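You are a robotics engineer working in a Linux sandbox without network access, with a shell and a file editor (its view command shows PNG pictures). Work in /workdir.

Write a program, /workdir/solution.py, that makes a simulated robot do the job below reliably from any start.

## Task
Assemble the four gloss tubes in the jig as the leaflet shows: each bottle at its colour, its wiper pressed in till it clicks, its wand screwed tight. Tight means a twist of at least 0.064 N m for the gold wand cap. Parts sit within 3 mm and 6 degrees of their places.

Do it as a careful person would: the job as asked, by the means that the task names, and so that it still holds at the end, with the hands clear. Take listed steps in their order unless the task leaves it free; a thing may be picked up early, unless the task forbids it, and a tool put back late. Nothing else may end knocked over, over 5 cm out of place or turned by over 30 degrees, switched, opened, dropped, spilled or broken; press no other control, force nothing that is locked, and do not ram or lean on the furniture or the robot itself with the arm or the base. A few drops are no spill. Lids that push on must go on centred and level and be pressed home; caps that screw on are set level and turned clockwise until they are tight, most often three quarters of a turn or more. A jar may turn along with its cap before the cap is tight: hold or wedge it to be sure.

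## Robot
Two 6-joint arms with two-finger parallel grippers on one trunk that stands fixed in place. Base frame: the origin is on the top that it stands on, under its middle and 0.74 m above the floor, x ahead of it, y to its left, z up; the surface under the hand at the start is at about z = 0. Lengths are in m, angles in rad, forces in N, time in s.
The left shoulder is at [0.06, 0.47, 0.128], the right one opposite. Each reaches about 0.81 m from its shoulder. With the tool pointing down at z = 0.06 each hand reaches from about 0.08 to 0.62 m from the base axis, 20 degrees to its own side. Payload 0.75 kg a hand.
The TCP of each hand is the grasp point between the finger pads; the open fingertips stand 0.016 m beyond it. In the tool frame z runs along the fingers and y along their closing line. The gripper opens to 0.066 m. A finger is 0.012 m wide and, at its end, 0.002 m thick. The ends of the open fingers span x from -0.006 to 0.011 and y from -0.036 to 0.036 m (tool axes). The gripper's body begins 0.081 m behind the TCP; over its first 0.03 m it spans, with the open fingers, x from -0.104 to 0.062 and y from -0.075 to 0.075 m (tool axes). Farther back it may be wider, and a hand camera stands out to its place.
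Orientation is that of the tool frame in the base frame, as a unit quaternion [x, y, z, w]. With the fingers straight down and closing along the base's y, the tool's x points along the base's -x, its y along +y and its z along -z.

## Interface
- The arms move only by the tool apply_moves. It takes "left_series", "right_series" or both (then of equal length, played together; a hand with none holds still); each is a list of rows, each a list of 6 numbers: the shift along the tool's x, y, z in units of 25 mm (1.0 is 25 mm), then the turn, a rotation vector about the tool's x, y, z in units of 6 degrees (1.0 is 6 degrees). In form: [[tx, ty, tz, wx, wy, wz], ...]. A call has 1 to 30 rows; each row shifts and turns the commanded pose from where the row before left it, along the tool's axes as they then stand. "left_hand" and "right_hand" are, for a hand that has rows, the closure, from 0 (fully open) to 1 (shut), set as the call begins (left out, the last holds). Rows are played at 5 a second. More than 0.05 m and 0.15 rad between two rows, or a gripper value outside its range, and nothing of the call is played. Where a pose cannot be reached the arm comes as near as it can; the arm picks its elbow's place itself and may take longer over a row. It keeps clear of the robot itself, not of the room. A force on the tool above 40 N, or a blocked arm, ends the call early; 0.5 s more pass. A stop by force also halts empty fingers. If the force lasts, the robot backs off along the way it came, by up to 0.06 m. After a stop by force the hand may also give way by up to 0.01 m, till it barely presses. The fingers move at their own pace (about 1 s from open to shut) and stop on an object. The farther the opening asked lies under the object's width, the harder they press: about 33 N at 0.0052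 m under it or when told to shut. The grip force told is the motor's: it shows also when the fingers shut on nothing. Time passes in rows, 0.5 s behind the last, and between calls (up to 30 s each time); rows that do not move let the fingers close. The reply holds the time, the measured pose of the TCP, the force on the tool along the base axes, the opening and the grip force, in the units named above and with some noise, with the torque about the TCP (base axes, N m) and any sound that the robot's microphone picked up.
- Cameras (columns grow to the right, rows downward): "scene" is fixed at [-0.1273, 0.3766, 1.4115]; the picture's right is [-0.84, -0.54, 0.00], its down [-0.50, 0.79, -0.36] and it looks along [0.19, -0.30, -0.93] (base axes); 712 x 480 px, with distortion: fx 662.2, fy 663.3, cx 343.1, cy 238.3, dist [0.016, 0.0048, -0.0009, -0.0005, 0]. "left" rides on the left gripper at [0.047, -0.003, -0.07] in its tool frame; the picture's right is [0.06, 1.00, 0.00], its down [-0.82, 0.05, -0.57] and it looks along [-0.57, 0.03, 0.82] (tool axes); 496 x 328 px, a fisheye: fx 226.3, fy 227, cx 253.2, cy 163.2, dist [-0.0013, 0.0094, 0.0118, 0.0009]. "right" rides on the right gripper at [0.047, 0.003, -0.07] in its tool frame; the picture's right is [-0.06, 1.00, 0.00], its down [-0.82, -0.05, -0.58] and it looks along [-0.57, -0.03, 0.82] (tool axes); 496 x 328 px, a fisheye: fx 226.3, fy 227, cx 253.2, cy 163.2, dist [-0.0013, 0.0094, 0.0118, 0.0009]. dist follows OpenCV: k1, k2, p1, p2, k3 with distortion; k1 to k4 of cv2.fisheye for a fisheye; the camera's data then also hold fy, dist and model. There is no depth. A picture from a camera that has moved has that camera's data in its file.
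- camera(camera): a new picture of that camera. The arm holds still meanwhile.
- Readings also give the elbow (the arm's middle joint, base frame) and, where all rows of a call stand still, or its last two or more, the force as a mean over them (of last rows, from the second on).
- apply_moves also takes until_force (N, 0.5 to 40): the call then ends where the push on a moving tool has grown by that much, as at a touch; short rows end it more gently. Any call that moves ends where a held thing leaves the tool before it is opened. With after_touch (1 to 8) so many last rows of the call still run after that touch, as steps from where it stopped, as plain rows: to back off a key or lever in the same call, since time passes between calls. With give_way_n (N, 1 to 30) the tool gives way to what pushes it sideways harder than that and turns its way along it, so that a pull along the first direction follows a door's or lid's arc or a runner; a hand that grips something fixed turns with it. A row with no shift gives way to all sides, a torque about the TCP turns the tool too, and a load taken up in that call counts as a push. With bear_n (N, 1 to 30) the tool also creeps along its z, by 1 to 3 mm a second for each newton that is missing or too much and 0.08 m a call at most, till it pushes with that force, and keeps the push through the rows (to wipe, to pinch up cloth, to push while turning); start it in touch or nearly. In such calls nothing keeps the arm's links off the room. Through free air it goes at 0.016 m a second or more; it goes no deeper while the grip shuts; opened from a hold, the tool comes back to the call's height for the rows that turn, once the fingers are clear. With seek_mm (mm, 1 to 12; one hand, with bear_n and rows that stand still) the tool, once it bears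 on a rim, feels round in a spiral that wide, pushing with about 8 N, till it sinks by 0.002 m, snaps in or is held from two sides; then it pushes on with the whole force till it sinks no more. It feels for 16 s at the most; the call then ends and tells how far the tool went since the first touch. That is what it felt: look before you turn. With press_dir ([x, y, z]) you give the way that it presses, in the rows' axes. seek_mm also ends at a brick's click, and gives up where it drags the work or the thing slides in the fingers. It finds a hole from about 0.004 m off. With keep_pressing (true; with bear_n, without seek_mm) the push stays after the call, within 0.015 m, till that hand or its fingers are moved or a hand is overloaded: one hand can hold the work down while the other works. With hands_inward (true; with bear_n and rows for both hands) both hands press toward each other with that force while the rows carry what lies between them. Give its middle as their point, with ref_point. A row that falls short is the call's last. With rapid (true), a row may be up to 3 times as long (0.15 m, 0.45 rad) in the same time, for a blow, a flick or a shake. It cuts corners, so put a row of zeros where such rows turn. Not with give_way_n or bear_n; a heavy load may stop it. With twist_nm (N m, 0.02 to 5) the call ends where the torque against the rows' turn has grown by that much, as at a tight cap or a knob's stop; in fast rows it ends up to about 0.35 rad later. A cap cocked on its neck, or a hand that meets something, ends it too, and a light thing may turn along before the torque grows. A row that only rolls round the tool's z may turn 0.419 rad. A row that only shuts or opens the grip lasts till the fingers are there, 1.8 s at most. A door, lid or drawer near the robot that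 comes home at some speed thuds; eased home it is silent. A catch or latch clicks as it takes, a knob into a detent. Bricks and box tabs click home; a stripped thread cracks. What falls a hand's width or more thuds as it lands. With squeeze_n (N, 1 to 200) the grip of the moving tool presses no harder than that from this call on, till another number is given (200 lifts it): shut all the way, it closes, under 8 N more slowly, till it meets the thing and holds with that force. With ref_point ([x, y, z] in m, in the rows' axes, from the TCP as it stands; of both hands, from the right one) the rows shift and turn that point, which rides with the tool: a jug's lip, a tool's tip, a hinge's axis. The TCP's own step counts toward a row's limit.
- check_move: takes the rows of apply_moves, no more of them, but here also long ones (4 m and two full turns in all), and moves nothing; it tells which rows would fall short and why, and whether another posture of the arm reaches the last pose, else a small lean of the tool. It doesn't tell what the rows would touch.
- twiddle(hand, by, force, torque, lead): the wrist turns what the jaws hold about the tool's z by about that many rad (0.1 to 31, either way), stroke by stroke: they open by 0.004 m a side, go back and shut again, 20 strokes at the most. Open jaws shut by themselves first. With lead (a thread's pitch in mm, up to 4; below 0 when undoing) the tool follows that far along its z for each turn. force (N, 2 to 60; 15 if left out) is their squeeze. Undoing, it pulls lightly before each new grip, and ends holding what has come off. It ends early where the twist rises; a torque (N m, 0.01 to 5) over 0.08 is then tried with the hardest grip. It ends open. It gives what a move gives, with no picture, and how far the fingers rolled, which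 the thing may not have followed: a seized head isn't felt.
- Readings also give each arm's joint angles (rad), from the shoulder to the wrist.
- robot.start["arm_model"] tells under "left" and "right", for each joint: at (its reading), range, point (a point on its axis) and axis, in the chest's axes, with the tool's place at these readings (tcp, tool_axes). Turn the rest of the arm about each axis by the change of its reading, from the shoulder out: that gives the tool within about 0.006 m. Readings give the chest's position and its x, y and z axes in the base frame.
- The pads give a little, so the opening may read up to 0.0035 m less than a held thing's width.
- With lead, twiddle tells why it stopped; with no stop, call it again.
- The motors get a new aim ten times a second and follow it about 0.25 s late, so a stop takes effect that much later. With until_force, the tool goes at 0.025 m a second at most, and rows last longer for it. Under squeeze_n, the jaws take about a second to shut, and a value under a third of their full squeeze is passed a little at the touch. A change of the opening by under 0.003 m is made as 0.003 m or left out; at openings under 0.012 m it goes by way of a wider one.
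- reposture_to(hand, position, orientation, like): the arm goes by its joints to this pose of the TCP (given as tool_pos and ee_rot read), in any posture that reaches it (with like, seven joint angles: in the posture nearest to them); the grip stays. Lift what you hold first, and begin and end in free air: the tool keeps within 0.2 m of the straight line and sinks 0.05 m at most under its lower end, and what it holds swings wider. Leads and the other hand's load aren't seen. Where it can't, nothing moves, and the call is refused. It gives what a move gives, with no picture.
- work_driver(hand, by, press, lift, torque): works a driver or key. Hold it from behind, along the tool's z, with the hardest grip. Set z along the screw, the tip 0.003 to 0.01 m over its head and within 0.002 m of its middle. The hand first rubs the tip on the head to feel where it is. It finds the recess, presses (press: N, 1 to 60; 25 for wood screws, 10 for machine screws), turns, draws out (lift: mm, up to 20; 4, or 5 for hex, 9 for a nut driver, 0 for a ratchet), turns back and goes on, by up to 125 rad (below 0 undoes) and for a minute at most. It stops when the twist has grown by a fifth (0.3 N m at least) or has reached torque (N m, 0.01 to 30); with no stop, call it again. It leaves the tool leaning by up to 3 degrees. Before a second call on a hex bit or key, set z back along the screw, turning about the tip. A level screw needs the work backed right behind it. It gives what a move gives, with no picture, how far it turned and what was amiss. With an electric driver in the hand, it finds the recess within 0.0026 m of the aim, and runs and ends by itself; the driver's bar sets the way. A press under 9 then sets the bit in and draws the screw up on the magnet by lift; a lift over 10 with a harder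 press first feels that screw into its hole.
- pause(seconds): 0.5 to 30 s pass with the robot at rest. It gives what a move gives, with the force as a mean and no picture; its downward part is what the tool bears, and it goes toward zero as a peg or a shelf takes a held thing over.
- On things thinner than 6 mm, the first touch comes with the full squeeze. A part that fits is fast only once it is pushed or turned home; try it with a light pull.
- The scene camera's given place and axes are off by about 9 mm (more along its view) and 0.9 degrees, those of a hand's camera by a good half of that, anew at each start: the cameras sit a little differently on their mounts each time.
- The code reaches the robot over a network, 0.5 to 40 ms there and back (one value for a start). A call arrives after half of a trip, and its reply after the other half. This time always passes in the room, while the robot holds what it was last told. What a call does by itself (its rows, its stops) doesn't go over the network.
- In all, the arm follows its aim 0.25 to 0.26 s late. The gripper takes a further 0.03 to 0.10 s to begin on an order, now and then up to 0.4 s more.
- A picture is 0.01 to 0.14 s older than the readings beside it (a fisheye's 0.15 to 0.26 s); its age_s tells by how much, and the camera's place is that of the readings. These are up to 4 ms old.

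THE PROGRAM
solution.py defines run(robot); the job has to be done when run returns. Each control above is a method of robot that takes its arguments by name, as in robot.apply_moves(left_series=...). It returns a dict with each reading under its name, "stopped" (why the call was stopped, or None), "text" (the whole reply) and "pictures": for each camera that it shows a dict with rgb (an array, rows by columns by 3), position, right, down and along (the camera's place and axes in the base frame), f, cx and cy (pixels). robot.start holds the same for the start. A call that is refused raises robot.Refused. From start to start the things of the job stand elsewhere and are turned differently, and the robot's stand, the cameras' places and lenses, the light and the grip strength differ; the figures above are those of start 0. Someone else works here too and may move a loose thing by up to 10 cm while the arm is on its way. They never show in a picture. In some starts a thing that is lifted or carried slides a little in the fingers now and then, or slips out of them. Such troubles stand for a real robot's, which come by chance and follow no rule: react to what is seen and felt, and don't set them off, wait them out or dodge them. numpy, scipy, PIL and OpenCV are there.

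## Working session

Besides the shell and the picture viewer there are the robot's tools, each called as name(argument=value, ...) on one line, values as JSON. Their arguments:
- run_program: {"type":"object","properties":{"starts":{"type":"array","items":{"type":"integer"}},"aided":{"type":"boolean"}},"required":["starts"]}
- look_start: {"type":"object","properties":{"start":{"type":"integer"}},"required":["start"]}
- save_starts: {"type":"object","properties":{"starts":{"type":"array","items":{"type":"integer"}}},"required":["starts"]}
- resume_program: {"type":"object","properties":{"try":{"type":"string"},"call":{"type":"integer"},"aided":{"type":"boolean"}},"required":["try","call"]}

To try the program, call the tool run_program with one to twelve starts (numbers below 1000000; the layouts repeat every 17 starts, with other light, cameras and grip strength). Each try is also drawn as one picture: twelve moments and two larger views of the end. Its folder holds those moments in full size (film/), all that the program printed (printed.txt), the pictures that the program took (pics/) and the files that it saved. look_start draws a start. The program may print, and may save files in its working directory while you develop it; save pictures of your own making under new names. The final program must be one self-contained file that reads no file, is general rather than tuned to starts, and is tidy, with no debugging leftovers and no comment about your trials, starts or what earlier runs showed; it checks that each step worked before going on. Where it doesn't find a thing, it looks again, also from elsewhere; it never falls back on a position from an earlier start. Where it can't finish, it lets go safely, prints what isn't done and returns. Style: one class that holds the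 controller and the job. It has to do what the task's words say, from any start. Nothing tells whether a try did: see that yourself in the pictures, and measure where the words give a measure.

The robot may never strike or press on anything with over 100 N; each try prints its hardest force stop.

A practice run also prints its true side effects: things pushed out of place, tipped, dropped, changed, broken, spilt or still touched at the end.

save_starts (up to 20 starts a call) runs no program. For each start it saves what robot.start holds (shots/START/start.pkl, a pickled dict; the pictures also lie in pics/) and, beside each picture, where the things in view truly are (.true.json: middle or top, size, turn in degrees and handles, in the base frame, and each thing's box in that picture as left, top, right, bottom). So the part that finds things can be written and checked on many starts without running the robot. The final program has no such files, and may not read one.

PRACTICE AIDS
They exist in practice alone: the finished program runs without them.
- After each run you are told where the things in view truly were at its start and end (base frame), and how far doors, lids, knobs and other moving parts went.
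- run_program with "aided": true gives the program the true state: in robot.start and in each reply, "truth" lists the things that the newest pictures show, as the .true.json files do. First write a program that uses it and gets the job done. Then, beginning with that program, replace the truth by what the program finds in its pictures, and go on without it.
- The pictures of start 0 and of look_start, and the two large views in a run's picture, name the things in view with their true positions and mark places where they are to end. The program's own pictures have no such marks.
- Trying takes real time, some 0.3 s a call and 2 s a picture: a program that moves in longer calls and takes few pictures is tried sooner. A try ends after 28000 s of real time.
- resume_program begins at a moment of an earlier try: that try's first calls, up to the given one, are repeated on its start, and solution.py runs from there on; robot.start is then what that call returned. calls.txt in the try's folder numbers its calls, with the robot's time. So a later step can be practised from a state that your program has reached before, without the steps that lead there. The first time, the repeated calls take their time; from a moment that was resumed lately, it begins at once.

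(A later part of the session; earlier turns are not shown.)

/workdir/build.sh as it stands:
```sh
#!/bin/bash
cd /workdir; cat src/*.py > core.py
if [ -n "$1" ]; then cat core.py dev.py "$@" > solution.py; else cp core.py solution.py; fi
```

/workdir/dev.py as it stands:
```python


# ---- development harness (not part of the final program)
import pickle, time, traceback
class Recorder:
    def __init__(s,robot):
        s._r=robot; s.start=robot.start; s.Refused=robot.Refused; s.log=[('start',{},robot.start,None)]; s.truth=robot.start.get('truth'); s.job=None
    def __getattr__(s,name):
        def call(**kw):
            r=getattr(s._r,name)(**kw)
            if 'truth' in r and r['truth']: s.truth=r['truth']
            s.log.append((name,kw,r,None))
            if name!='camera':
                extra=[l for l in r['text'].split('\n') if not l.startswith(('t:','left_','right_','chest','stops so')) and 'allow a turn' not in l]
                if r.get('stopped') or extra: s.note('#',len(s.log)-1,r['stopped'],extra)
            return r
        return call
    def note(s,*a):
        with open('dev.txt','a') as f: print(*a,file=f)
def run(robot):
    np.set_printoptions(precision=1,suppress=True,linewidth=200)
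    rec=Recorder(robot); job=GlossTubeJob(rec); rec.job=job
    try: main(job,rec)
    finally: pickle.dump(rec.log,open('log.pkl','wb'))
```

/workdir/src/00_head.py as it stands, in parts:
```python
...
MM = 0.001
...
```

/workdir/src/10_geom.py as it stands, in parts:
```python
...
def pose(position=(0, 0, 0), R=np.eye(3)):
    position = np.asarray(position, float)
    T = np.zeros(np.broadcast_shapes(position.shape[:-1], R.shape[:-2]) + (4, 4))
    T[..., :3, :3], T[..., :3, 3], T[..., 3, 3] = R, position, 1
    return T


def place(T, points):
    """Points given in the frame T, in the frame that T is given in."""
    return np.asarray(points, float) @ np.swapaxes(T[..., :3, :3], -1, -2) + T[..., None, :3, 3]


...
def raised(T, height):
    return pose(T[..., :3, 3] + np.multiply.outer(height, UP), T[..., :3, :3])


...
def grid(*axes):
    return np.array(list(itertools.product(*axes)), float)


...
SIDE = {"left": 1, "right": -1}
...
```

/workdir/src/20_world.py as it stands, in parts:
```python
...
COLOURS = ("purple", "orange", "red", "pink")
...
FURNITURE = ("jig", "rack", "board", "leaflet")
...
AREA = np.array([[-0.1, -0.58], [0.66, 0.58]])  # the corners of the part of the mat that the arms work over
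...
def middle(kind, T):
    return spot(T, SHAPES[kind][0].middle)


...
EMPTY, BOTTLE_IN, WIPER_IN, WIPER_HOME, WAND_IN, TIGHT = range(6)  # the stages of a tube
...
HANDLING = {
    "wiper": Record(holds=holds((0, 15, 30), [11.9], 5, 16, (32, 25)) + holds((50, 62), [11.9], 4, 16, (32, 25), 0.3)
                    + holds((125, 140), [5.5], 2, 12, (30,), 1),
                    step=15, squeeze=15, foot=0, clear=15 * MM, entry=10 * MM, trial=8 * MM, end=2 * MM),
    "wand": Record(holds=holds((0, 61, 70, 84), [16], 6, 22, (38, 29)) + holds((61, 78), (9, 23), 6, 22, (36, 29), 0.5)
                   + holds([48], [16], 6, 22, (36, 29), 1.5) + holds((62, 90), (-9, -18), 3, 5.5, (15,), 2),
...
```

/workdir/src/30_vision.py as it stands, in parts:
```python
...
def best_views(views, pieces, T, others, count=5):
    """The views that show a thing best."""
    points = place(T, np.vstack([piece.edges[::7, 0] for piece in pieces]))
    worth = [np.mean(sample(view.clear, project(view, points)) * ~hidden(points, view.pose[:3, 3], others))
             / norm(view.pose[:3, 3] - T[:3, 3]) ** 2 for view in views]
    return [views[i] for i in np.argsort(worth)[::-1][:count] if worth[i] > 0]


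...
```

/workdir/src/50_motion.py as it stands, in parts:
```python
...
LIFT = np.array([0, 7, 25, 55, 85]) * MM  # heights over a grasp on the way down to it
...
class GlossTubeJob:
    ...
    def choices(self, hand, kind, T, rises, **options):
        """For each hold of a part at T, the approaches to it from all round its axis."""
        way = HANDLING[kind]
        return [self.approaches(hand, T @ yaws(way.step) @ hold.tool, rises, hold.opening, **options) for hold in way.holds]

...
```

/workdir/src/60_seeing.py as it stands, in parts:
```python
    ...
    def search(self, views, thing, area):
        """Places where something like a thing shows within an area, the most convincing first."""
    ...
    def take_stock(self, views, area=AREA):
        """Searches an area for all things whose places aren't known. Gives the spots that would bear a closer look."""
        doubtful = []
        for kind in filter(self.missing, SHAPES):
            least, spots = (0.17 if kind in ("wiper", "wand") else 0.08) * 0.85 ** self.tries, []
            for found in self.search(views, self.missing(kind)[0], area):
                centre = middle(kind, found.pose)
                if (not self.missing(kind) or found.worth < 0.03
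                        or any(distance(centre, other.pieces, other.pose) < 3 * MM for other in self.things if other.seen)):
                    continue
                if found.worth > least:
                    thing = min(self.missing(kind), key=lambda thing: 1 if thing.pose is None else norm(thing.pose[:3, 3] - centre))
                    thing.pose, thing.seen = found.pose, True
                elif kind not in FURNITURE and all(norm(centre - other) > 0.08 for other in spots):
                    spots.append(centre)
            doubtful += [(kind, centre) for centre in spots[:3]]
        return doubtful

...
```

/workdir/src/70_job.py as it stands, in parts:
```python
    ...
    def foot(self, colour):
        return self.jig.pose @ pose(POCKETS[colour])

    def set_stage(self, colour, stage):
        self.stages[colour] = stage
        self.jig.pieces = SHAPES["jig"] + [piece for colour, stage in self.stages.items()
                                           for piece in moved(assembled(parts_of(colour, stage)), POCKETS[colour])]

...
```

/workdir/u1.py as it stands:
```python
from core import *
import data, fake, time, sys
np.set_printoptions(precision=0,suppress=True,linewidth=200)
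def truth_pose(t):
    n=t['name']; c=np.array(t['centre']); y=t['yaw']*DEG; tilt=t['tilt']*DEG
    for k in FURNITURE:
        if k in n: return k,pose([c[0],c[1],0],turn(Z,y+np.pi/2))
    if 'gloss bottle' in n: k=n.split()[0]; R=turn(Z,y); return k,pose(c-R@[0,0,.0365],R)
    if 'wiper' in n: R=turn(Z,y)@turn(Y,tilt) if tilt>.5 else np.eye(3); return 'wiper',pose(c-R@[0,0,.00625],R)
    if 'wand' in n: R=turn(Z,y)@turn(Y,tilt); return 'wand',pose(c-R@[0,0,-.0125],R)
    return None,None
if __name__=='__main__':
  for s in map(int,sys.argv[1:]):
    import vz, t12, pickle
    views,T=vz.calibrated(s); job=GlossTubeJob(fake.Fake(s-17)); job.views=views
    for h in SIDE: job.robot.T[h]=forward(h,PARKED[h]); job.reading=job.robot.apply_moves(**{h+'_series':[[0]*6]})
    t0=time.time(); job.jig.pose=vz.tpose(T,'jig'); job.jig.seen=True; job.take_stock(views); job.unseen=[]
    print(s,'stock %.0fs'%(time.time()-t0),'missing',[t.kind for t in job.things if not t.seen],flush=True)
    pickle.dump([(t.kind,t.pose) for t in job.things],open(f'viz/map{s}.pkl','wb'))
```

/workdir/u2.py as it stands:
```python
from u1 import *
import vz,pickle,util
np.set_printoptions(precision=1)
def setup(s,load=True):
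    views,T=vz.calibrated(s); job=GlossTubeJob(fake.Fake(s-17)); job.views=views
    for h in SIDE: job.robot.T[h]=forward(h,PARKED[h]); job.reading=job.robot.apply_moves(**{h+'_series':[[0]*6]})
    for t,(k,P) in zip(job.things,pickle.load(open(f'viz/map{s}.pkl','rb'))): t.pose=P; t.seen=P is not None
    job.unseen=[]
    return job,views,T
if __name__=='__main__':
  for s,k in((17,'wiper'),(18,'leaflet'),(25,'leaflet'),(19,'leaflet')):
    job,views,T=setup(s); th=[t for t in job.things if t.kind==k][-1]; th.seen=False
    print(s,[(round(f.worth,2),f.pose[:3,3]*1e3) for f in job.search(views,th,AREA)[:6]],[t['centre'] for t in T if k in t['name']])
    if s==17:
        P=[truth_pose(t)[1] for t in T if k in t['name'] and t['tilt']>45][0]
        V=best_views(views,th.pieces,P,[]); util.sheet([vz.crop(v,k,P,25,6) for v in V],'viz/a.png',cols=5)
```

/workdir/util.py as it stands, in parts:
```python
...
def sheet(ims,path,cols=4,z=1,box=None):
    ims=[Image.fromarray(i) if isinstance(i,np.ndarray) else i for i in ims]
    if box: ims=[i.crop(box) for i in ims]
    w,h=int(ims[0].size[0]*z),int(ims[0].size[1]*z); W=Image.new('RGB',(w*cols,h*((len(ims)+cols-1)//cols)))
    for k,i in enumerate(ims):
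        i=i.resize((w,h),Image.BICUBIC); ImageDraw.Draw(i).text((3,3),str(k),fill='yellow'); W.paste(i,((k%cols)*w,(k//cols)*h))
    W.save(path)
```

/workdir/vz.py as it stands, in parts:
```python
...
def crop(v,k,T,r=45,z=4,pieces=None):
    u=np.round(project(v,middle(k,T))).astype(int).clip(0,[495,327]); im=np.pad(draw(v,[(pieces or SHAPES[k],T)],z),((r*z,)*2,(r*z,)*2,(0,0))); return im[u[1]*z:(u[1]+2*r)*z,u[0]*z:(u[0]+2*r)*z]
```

```bash
cd /workdir; sed -i 's/job.robot.T\[h\]=forward(h,PARKED\[h\]);/job.arms[h].aim=job.robot.T[h]=forward(h,PARKED[h]);/' u1.py u2.py
sed -i 's/least, spots = (0.17 if kind in ("wiper", "wand") else 0.08) \* 0.85/least, spots = {"wiper": 0.17, "wand": 0.14}.get(kind, 0.07) * 0.85/' src/60_seeing.py; ./build.sh
cat > u7.py <<'EOF'
from u2 import *
np.set_printoptions(precision=1)
for s in (22,30):
    job,views,T=setup(s)
    for t in job.things:
        if not t.seen:
            F=job.search(views,t,AREA); print(s,t.kind,[(round(f.score,2),round(f.share,2),middle(t.kind,f.pose)*1e3) for f in F[:5]])
            if t.kind!='wand': util.sheet([vz.crop(v,t.kind,F[0].pose,50,3) for v in best_views(views,t.pieces,F[0].pose,[])],'viz/a.png',cols=5)
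            t.pose=F[0 if t.kind!='wand' else 3].pose; t.seen=True
    pickle.dump([(t.kind,t.pose) for t in job.things],open(f'viz/map{s}.pkl','wb'))
EOF
export OMP_NUM_THREADS=1; python3 u7.py;  (timeout 500 python3 u5.py 17 18 19 20 21 22 23 24 25 > viz/u1a.txt 2>&1 &  timeout 500 python3 u5.py 26 27 28 29 30 31 32 33 > viz/u1b.txt 2>&1; wait); cat viz/u1a.txt viz/u1b.txt | cut -c1-400 | sed 's/^\(..\) |[^|]*|/\1/'
```

```text
22 purple [(np.float32(0.08), np.float32(0.46), array([252.6, 308.5,  37. ])), (np.float32(0.11), np.float32(0.35), array([248.8, 311.8,  31. ]))]
22 red [(np.float32(0.08), np.float32(0.52), array([189. , 299.7,  37. ])), (np.float32(0.11), np.float32(0.46), array([189. , 300.2,  31. ]))]
30 wand [(np.float32(0.29), np.float32(0.82), array([ 315.5, -408.4,    8. ])), (np.float32(0.32), np.float32(0.78), array([294. ,  -2.4,  10.5])), (np.float32(0.17), np.float32(0.75), array([ 219.5, -113.6,   10.5])), (np.float32(0.13), np.float32(0.68), array([ 313.2, -293.8,    9.1])), (np.float32(0.08), np.float32(0.44), array([ 138.8, -129.7,   11.9]))]
17 r0.5 r0.6 r2.8 r3.4 | | r2.8 r3.4 r l2 s0 a90 h-9 o15 c4.5 RELAY[420. -44.] r3.1 r l1 s0 a90 h-18 o15 c5.1 RELAY[180. -55.] l2.4 | 39s
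18 r0.5 r0.9 r1.3 r2.0 | | l2.7 r2.8 r2.7 r l2 s0 a90 h-18 o15 c4.3 RELAY[140. -55.] l2.4 | 25s
19 r0.5 r0.8 r1.3 r2.0 | | r3.3 r3.2 r3.4 r l14 s14 a90 h-18 o15 c6.7 RELAY[ 145. -160.] r3.0 | 43s
20 r0.5 l0.5 r1.4 r2.0 | | r0.4 r3.3 l1.4 RELAY[364. 180.] l2.5 r l34 s16 a62 h-9 o15 c6.6 RELAY[125.  20.] l2.3 !!no free way for the left arm | 50s
21 r0.5 l0.6 r1.4 r2.1 | | r3.0 r3.1 RELAY[ 125. -140.] r2.6 r l15 s15 a90 h-18 o15 c5.9 RELAY[  84. -200.] r2.4 !!no wand can be taken where it lies | 62s
22 r0.5 r0.6 r0.8 r l15 s0 a15 h12 o32 c4.3 | | l2.5 r l31 s0 a61 h16 o38 c3.6 l l2 s1 a90 h-18 o15 c4.4 RELAY[320. -15.] l2.6 r1.4 RELAY[ 340. -175.] l l42 s0 a48 h16 o36 c3.9 | 33s
23 r0.5 r0.8 r1.2 l1.4 | | l2.9 r3.0 RELAY[ 125. -160.] r2.6 l3.2 RELAY[125. 100.] l2.7 !!no wand can be taken where it lies | 46s
24 r0.4 r0.6 r1.0 r1.9 | | l3.1 r l31 s1 a61 h16 o38 c3.7 r l34 s0 a61 h16 o38 c4.7 r l15 s15 a90 h-18 o15 c4.6 RELAY[ 165. -180.] r3.0 | 19s
25 r0.5 r0.9 r1.4 r3.0 | | l3.3 r1.5 RELAY[ 125. -140.] r2.3 l l15 s15 a90 h-9 o15 c5.4 RELAY[140.   5.] l2.5 r l32 s1 a61 h23 o36 c7.4 RELAY[125.  20.] l2.3 !!no free way for the left arm | 50s
26 r0.7 !!no free way for the right arm r0.8 r1.2 !!no free way for the right arm r1.6 | | r2.0 RELAY[244. -20.] l2.8 r l2 s1 a90 h-18 o15 c4.5 RELAY[244.   0.] l2.7 l l32 s16 a62 h-18 o15 c4.8 RELAY[244.  20.] l2.5 !!no free way for the left arm r l15 s15 a90 h-9 o15 c3.9 RELAY[ 400. -284.] r l42 s0 a48 h16 o36 c4.2 | 83s
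27 r0.5 r0.6 r1.0 r1.5 | | r3.3 r2.7 r l1 s0 a90 h-18 o15 c4.4 RELAY[420. -15.] l2.4 !!no wand can be taken where it lies | 50s
28 r0.5 r0.6 r1.0 r2.0 | | l2.6 r3.2 r l25 s15 a70 h16 o29 c4.5 r3.3 RELAY[280.   5.] l2.4 | 28s
29 r0.4 r0.4 r0.8 r1.4 | | l l32 s16 a62 h-9 o15 c5.3 RELAY[125. -40.] l2.3 r l16 s15 a90 h-18 o15 c4.3 RELAY[ 105. -240.] r2.5 r l45 s44 a90 h-9 o15 c11.7 RELAY[  84. -160.] r2.9 !!no wand can be taken where it lies | 58s
30 r0.5 r0.6 r0.9 r1.4 | | l2.6 r l14 s14 a90 h-18 o15 c4.5 RELAY[  84. -200.] r2.4 r l36 s14 a62 h-18 o15 c5.0 RELAY[  84. -200.] r2.9 r l30 s30 a90 h-9 o15 c8.8 RELAY[320. -95.] l2.6 | 48s
31 r0.5 r0.8 r1.0 r1.8 | | l2.7 r1.8 RELAY[  84. -120.] r2.8 r l16 s16 a84 h16 o29 c4.1 RELAY[  84. -100.] r l20 s0 a70 h16 o29 c4.1 !!no wand can be taken where it lies | 62s
32 r0.4 r0.5 r0.8 r1.5 | | r2.7 r l30 s15 a62 h-18 o15 c5.0 RELAY[305. -60.] r2.6 r l33 s14 a62 h-9 o15 c7.5 RELAY[ 340. -115.] l2.3 r l40 s30 a62 h-9 o15 c7.9 RELAY[ 116. -140.] r l42 s0 a48 h16 o36 c3.7 | 63s
33 r0.4 r0.9 r1.3 r2.4 | | l2.8 r3.2 r l15 s15 a90 h-9 o15 c5.0 RELAY[ 125. -160.] r2.9 r l29 s29 a90 h-18 o15 c6.5 RELAY[ 105. -200.] r2.3 | 36s
```

View /workdir/viz/a.png

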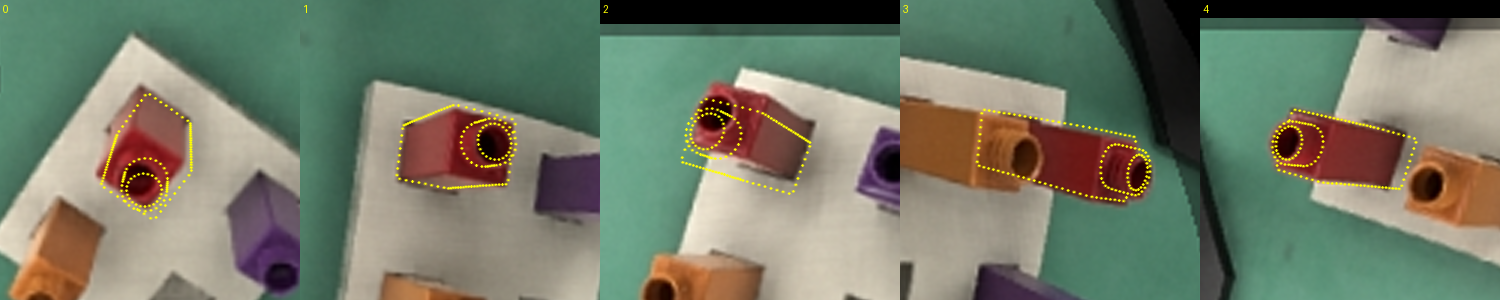

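```bash
cd /workdir; sed -i 's/.get(kind, 0.07)/.get(kind, 0.055)/' src/60_seeing.py; ./build.sh; cat > u8.py <<'EOF'
from u2 import *
np.set_printoptions(precision=1)
from PIL import Image,ImageDraw
def topview(job,z=1.0,labels={}):
    im=Image.new('RGB',(int(620*z),int(900*z)),'white'); d=ImageDraw.Draw(im); f=lambda p:((p[0]+.05)*1e3*z,(.45-p[1])*1e3*z)
    for i,t in enumerate(job.things):
        if t.seen:
            for p in t.pieces:
                c=p.middle+p.half*grid((-1,1),(-1,1),(-1,1)); P=place(t.pose,c)[:,:2].astype('f4'); H=cv2.convexHull(P)[:,0]; d.polygon([f(q) for q in H],outline={'wand':'orange','wiper':'blue'}.get(t.kind,'black'))
            if i in labels: d.text(f(t.pose[:3,3]+[.012,.01,0]),labels[i],fill='red')
    return im
if __name__=='__main__':
  ims=[]
  for s in map(int,sys.argv[1:]):
    job,views,T=setup(s); lab={}
    job.things=[t for t in job.things if t.kind in(*FURNITURE,'wand')]
    for c in COLOURS: job.set_stage(c,WIPER_HOME)
    for i,t in enumerate(job.things):
        if t.kind=='wand':
            C=np.array([[a.cost.min() for a in job.choices(h,'wand',t.pose,LIFT,ignore=t)] for h in SIDE]).min(0); lab[i]='%.1f/%.1f'%(C[:-4].min(),C[-4:].min())
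            if C.min()>5: print(s,t.pose[:3,3]*1e3,t.pose[:3,2],t.pose[2,:3],C)
    way=HANDLING['wand']; rises=np.linspace(way.end+6*MM,way.entry+45*MM,5)
    print(s,{h:np.array([[a.cost.min() for a in job.choices(h,'wand',raised(job.foot(c),.069),rises)][2] for c in COLOURS]) for h in SIDE})
    ims.append(topview(job,.6,lab))
  util.sheet(ims,'viz/a.png',cols=5)
EOF
OMP_NUM_THREADS=1 python3 u8.py 21 23 27 29 31 26 30 32 33 25
```

```text
21 [287.9 -84.7  11.2] [ 0.4  0.9 -0. ] [-1. -0. -0.] [inf inf inf inf inf inf inf inf inf inf inf inf inf inf inf inf inf inf inf inf inf inf]
21 {'left': array([1.3, 1.3, 1.3, 1.3]), 'right': array([1.3, 1.3, 1.3, 1.4])}
23 [281.  -71.8   9.5] [ 1.  -0.1  0. ] [-1.  0.  0.] [inf inf inf inf inf inf inf inf inf inf inf inf inf inf inf inf inf inf inf inf inf inf]
23 {'left': array([1.3, 1.3, 1.3, 1.3]), 'right': array([1.3, 1.3, 1.3, 1.4])}
27 [ 350.  -134.    11.2] [ 0.8  0.6 -0. ] [-1. -0. -0.] [inf inf inf inf inf inf inf inf inf inf inf inf inf inf inf inf inf inf inf inf inf inf]
27 {'left': array([1.3, 1.3, 1.3, 1.3]), 'right': array([1.3, 1.3, 1.3, 1.4])}
29 [ 357.5 -302.6   11.3] [ 0.1  1.  -0.1] [-1.  -0.  -0.1] [inf inf inf inf inf inf inf inf inf inf inf inf inf inf inf inf inf inf inf inf 8.8 inf]
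29 {'left': array([1.3, 1.3, 1.3, 1.3]), 'right': array([1.3, 1.3, 1.3, 1.3])}
31 [ 249.3 -122.6   17.7] [0. 1. 0.] [-1.  0.  0.] [inf inf inf inf inf inf inf inf inf inf inf inf inf inf inf inf inf inf inf inf inf inf]
31 {'left': array([1.3, 1.3, 1.3, 1.3]), 'right': array([1.3, 1.3, 1.3, 1.4])}
26 {'left': array([1.3, 1.3, 1.3, 1.3]), 'right': array([1.3, 1.3, 1.3, 1.4])}
30 [ 311.3 -278.4    9.2] [ 0.1 -1.  -0. ] [-1.  0. -0.] [inf inf inf inf inf inf inf inf inf inf inf inf inf inf inf inf inf inf inf inf 5.8 6.3]
30 {'left': array([1.3, 1.3, 1.3, 1.3]), 'right': array([1.3, 1.3, 1.3, 1.3])}
32 [ 243.5 -176.4   17.9] [-0.3 -1.  -0. ] [-1. -0. -0.] [inf inf inf inf inf inf inf inf inf inf inf inf inf inf inf inf inf inf 5.1 5.1 inf inf]
32 {'left': array([1.3, 1.3, 1.3, 1.3]), 'right': array([1.3, 1.3, 1.3, 1.3])}
33 {'left': array([1.3, 1.3, 1.3, 1.3]), 'right': array([1.3, 1.3, 1.3, 1.4])}
25 [ 328.4 -315.2   10.5] [ 1.  -0.  -0.1] [-1.   0.  -0.1] [inf inf inf inf inf inf inf inf inf inf 5.9 6.3 inf inf inf inf inf inf inf inf 8.7 8.4]
25 {'left': array([1.3, 1.3, 1.3, 1.3]), 'right': array([1.3, 1.3, 1.3, 1.4])}
```

View /workdir/viz/a.png

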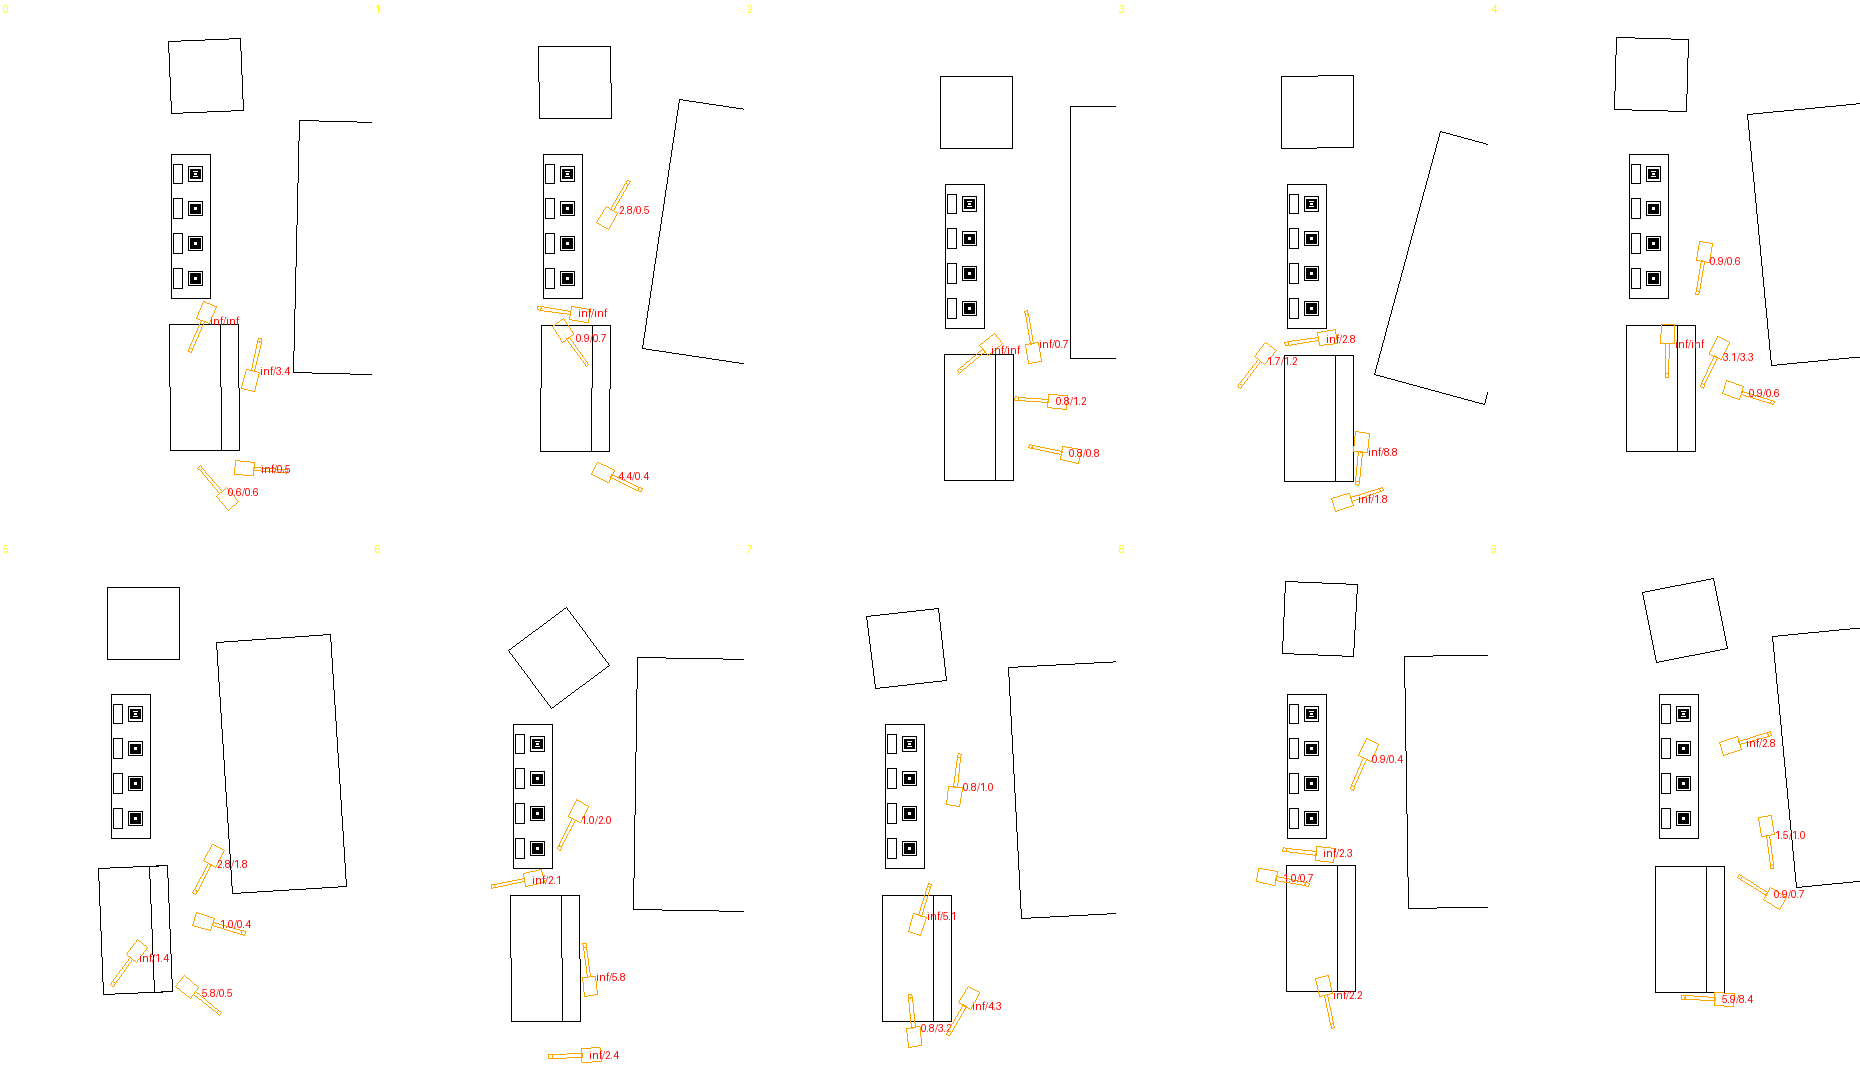

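```bash
cd /workdir; ls; wc -l src/*; cat build.sh
```

```text
an1.py
an2.py
an3.py
an4.py
build.sh
calib.pkl
cam.py
core.py
ctl.py
data.py
dev.py
e2.py
e3.py
e4.py
explib.py
fake.py
finger.pkl
fingerfit.py
fk2.py
jigfit.py
kin.py
mk.sh
p1.py
p2.py
p3.py
pics
runs
s1.py
shots
solution.py
src
src_old
start0
t1.py
t10.py
t11.py
t12.py
t13.py
t14.py
t15.py
t2.py
t3.py
t4.py
t5.py
t6.py
t7.py
t8.py
t9.py
truth.py
u1.py
u2.py
u3.py
u4.py
u5.py
u6.py
u7.py
u8.py
util.py
viz
vz.py
   23 src/00_head.py
  169 src/10_geom.py
  173 src/20_world.py
  266 src/30_vision.py
  293 src/50_motion.py
  208 src/60_seeing.py
  325 src/70_job.py
 1457 total
#!/bin/bash
cd /workdir; cat src/*.py > core.py
if [ -n "$1" ]; then cat core.py dev.py "$@" > solution.py; else cp core.py solution.py; fi
```

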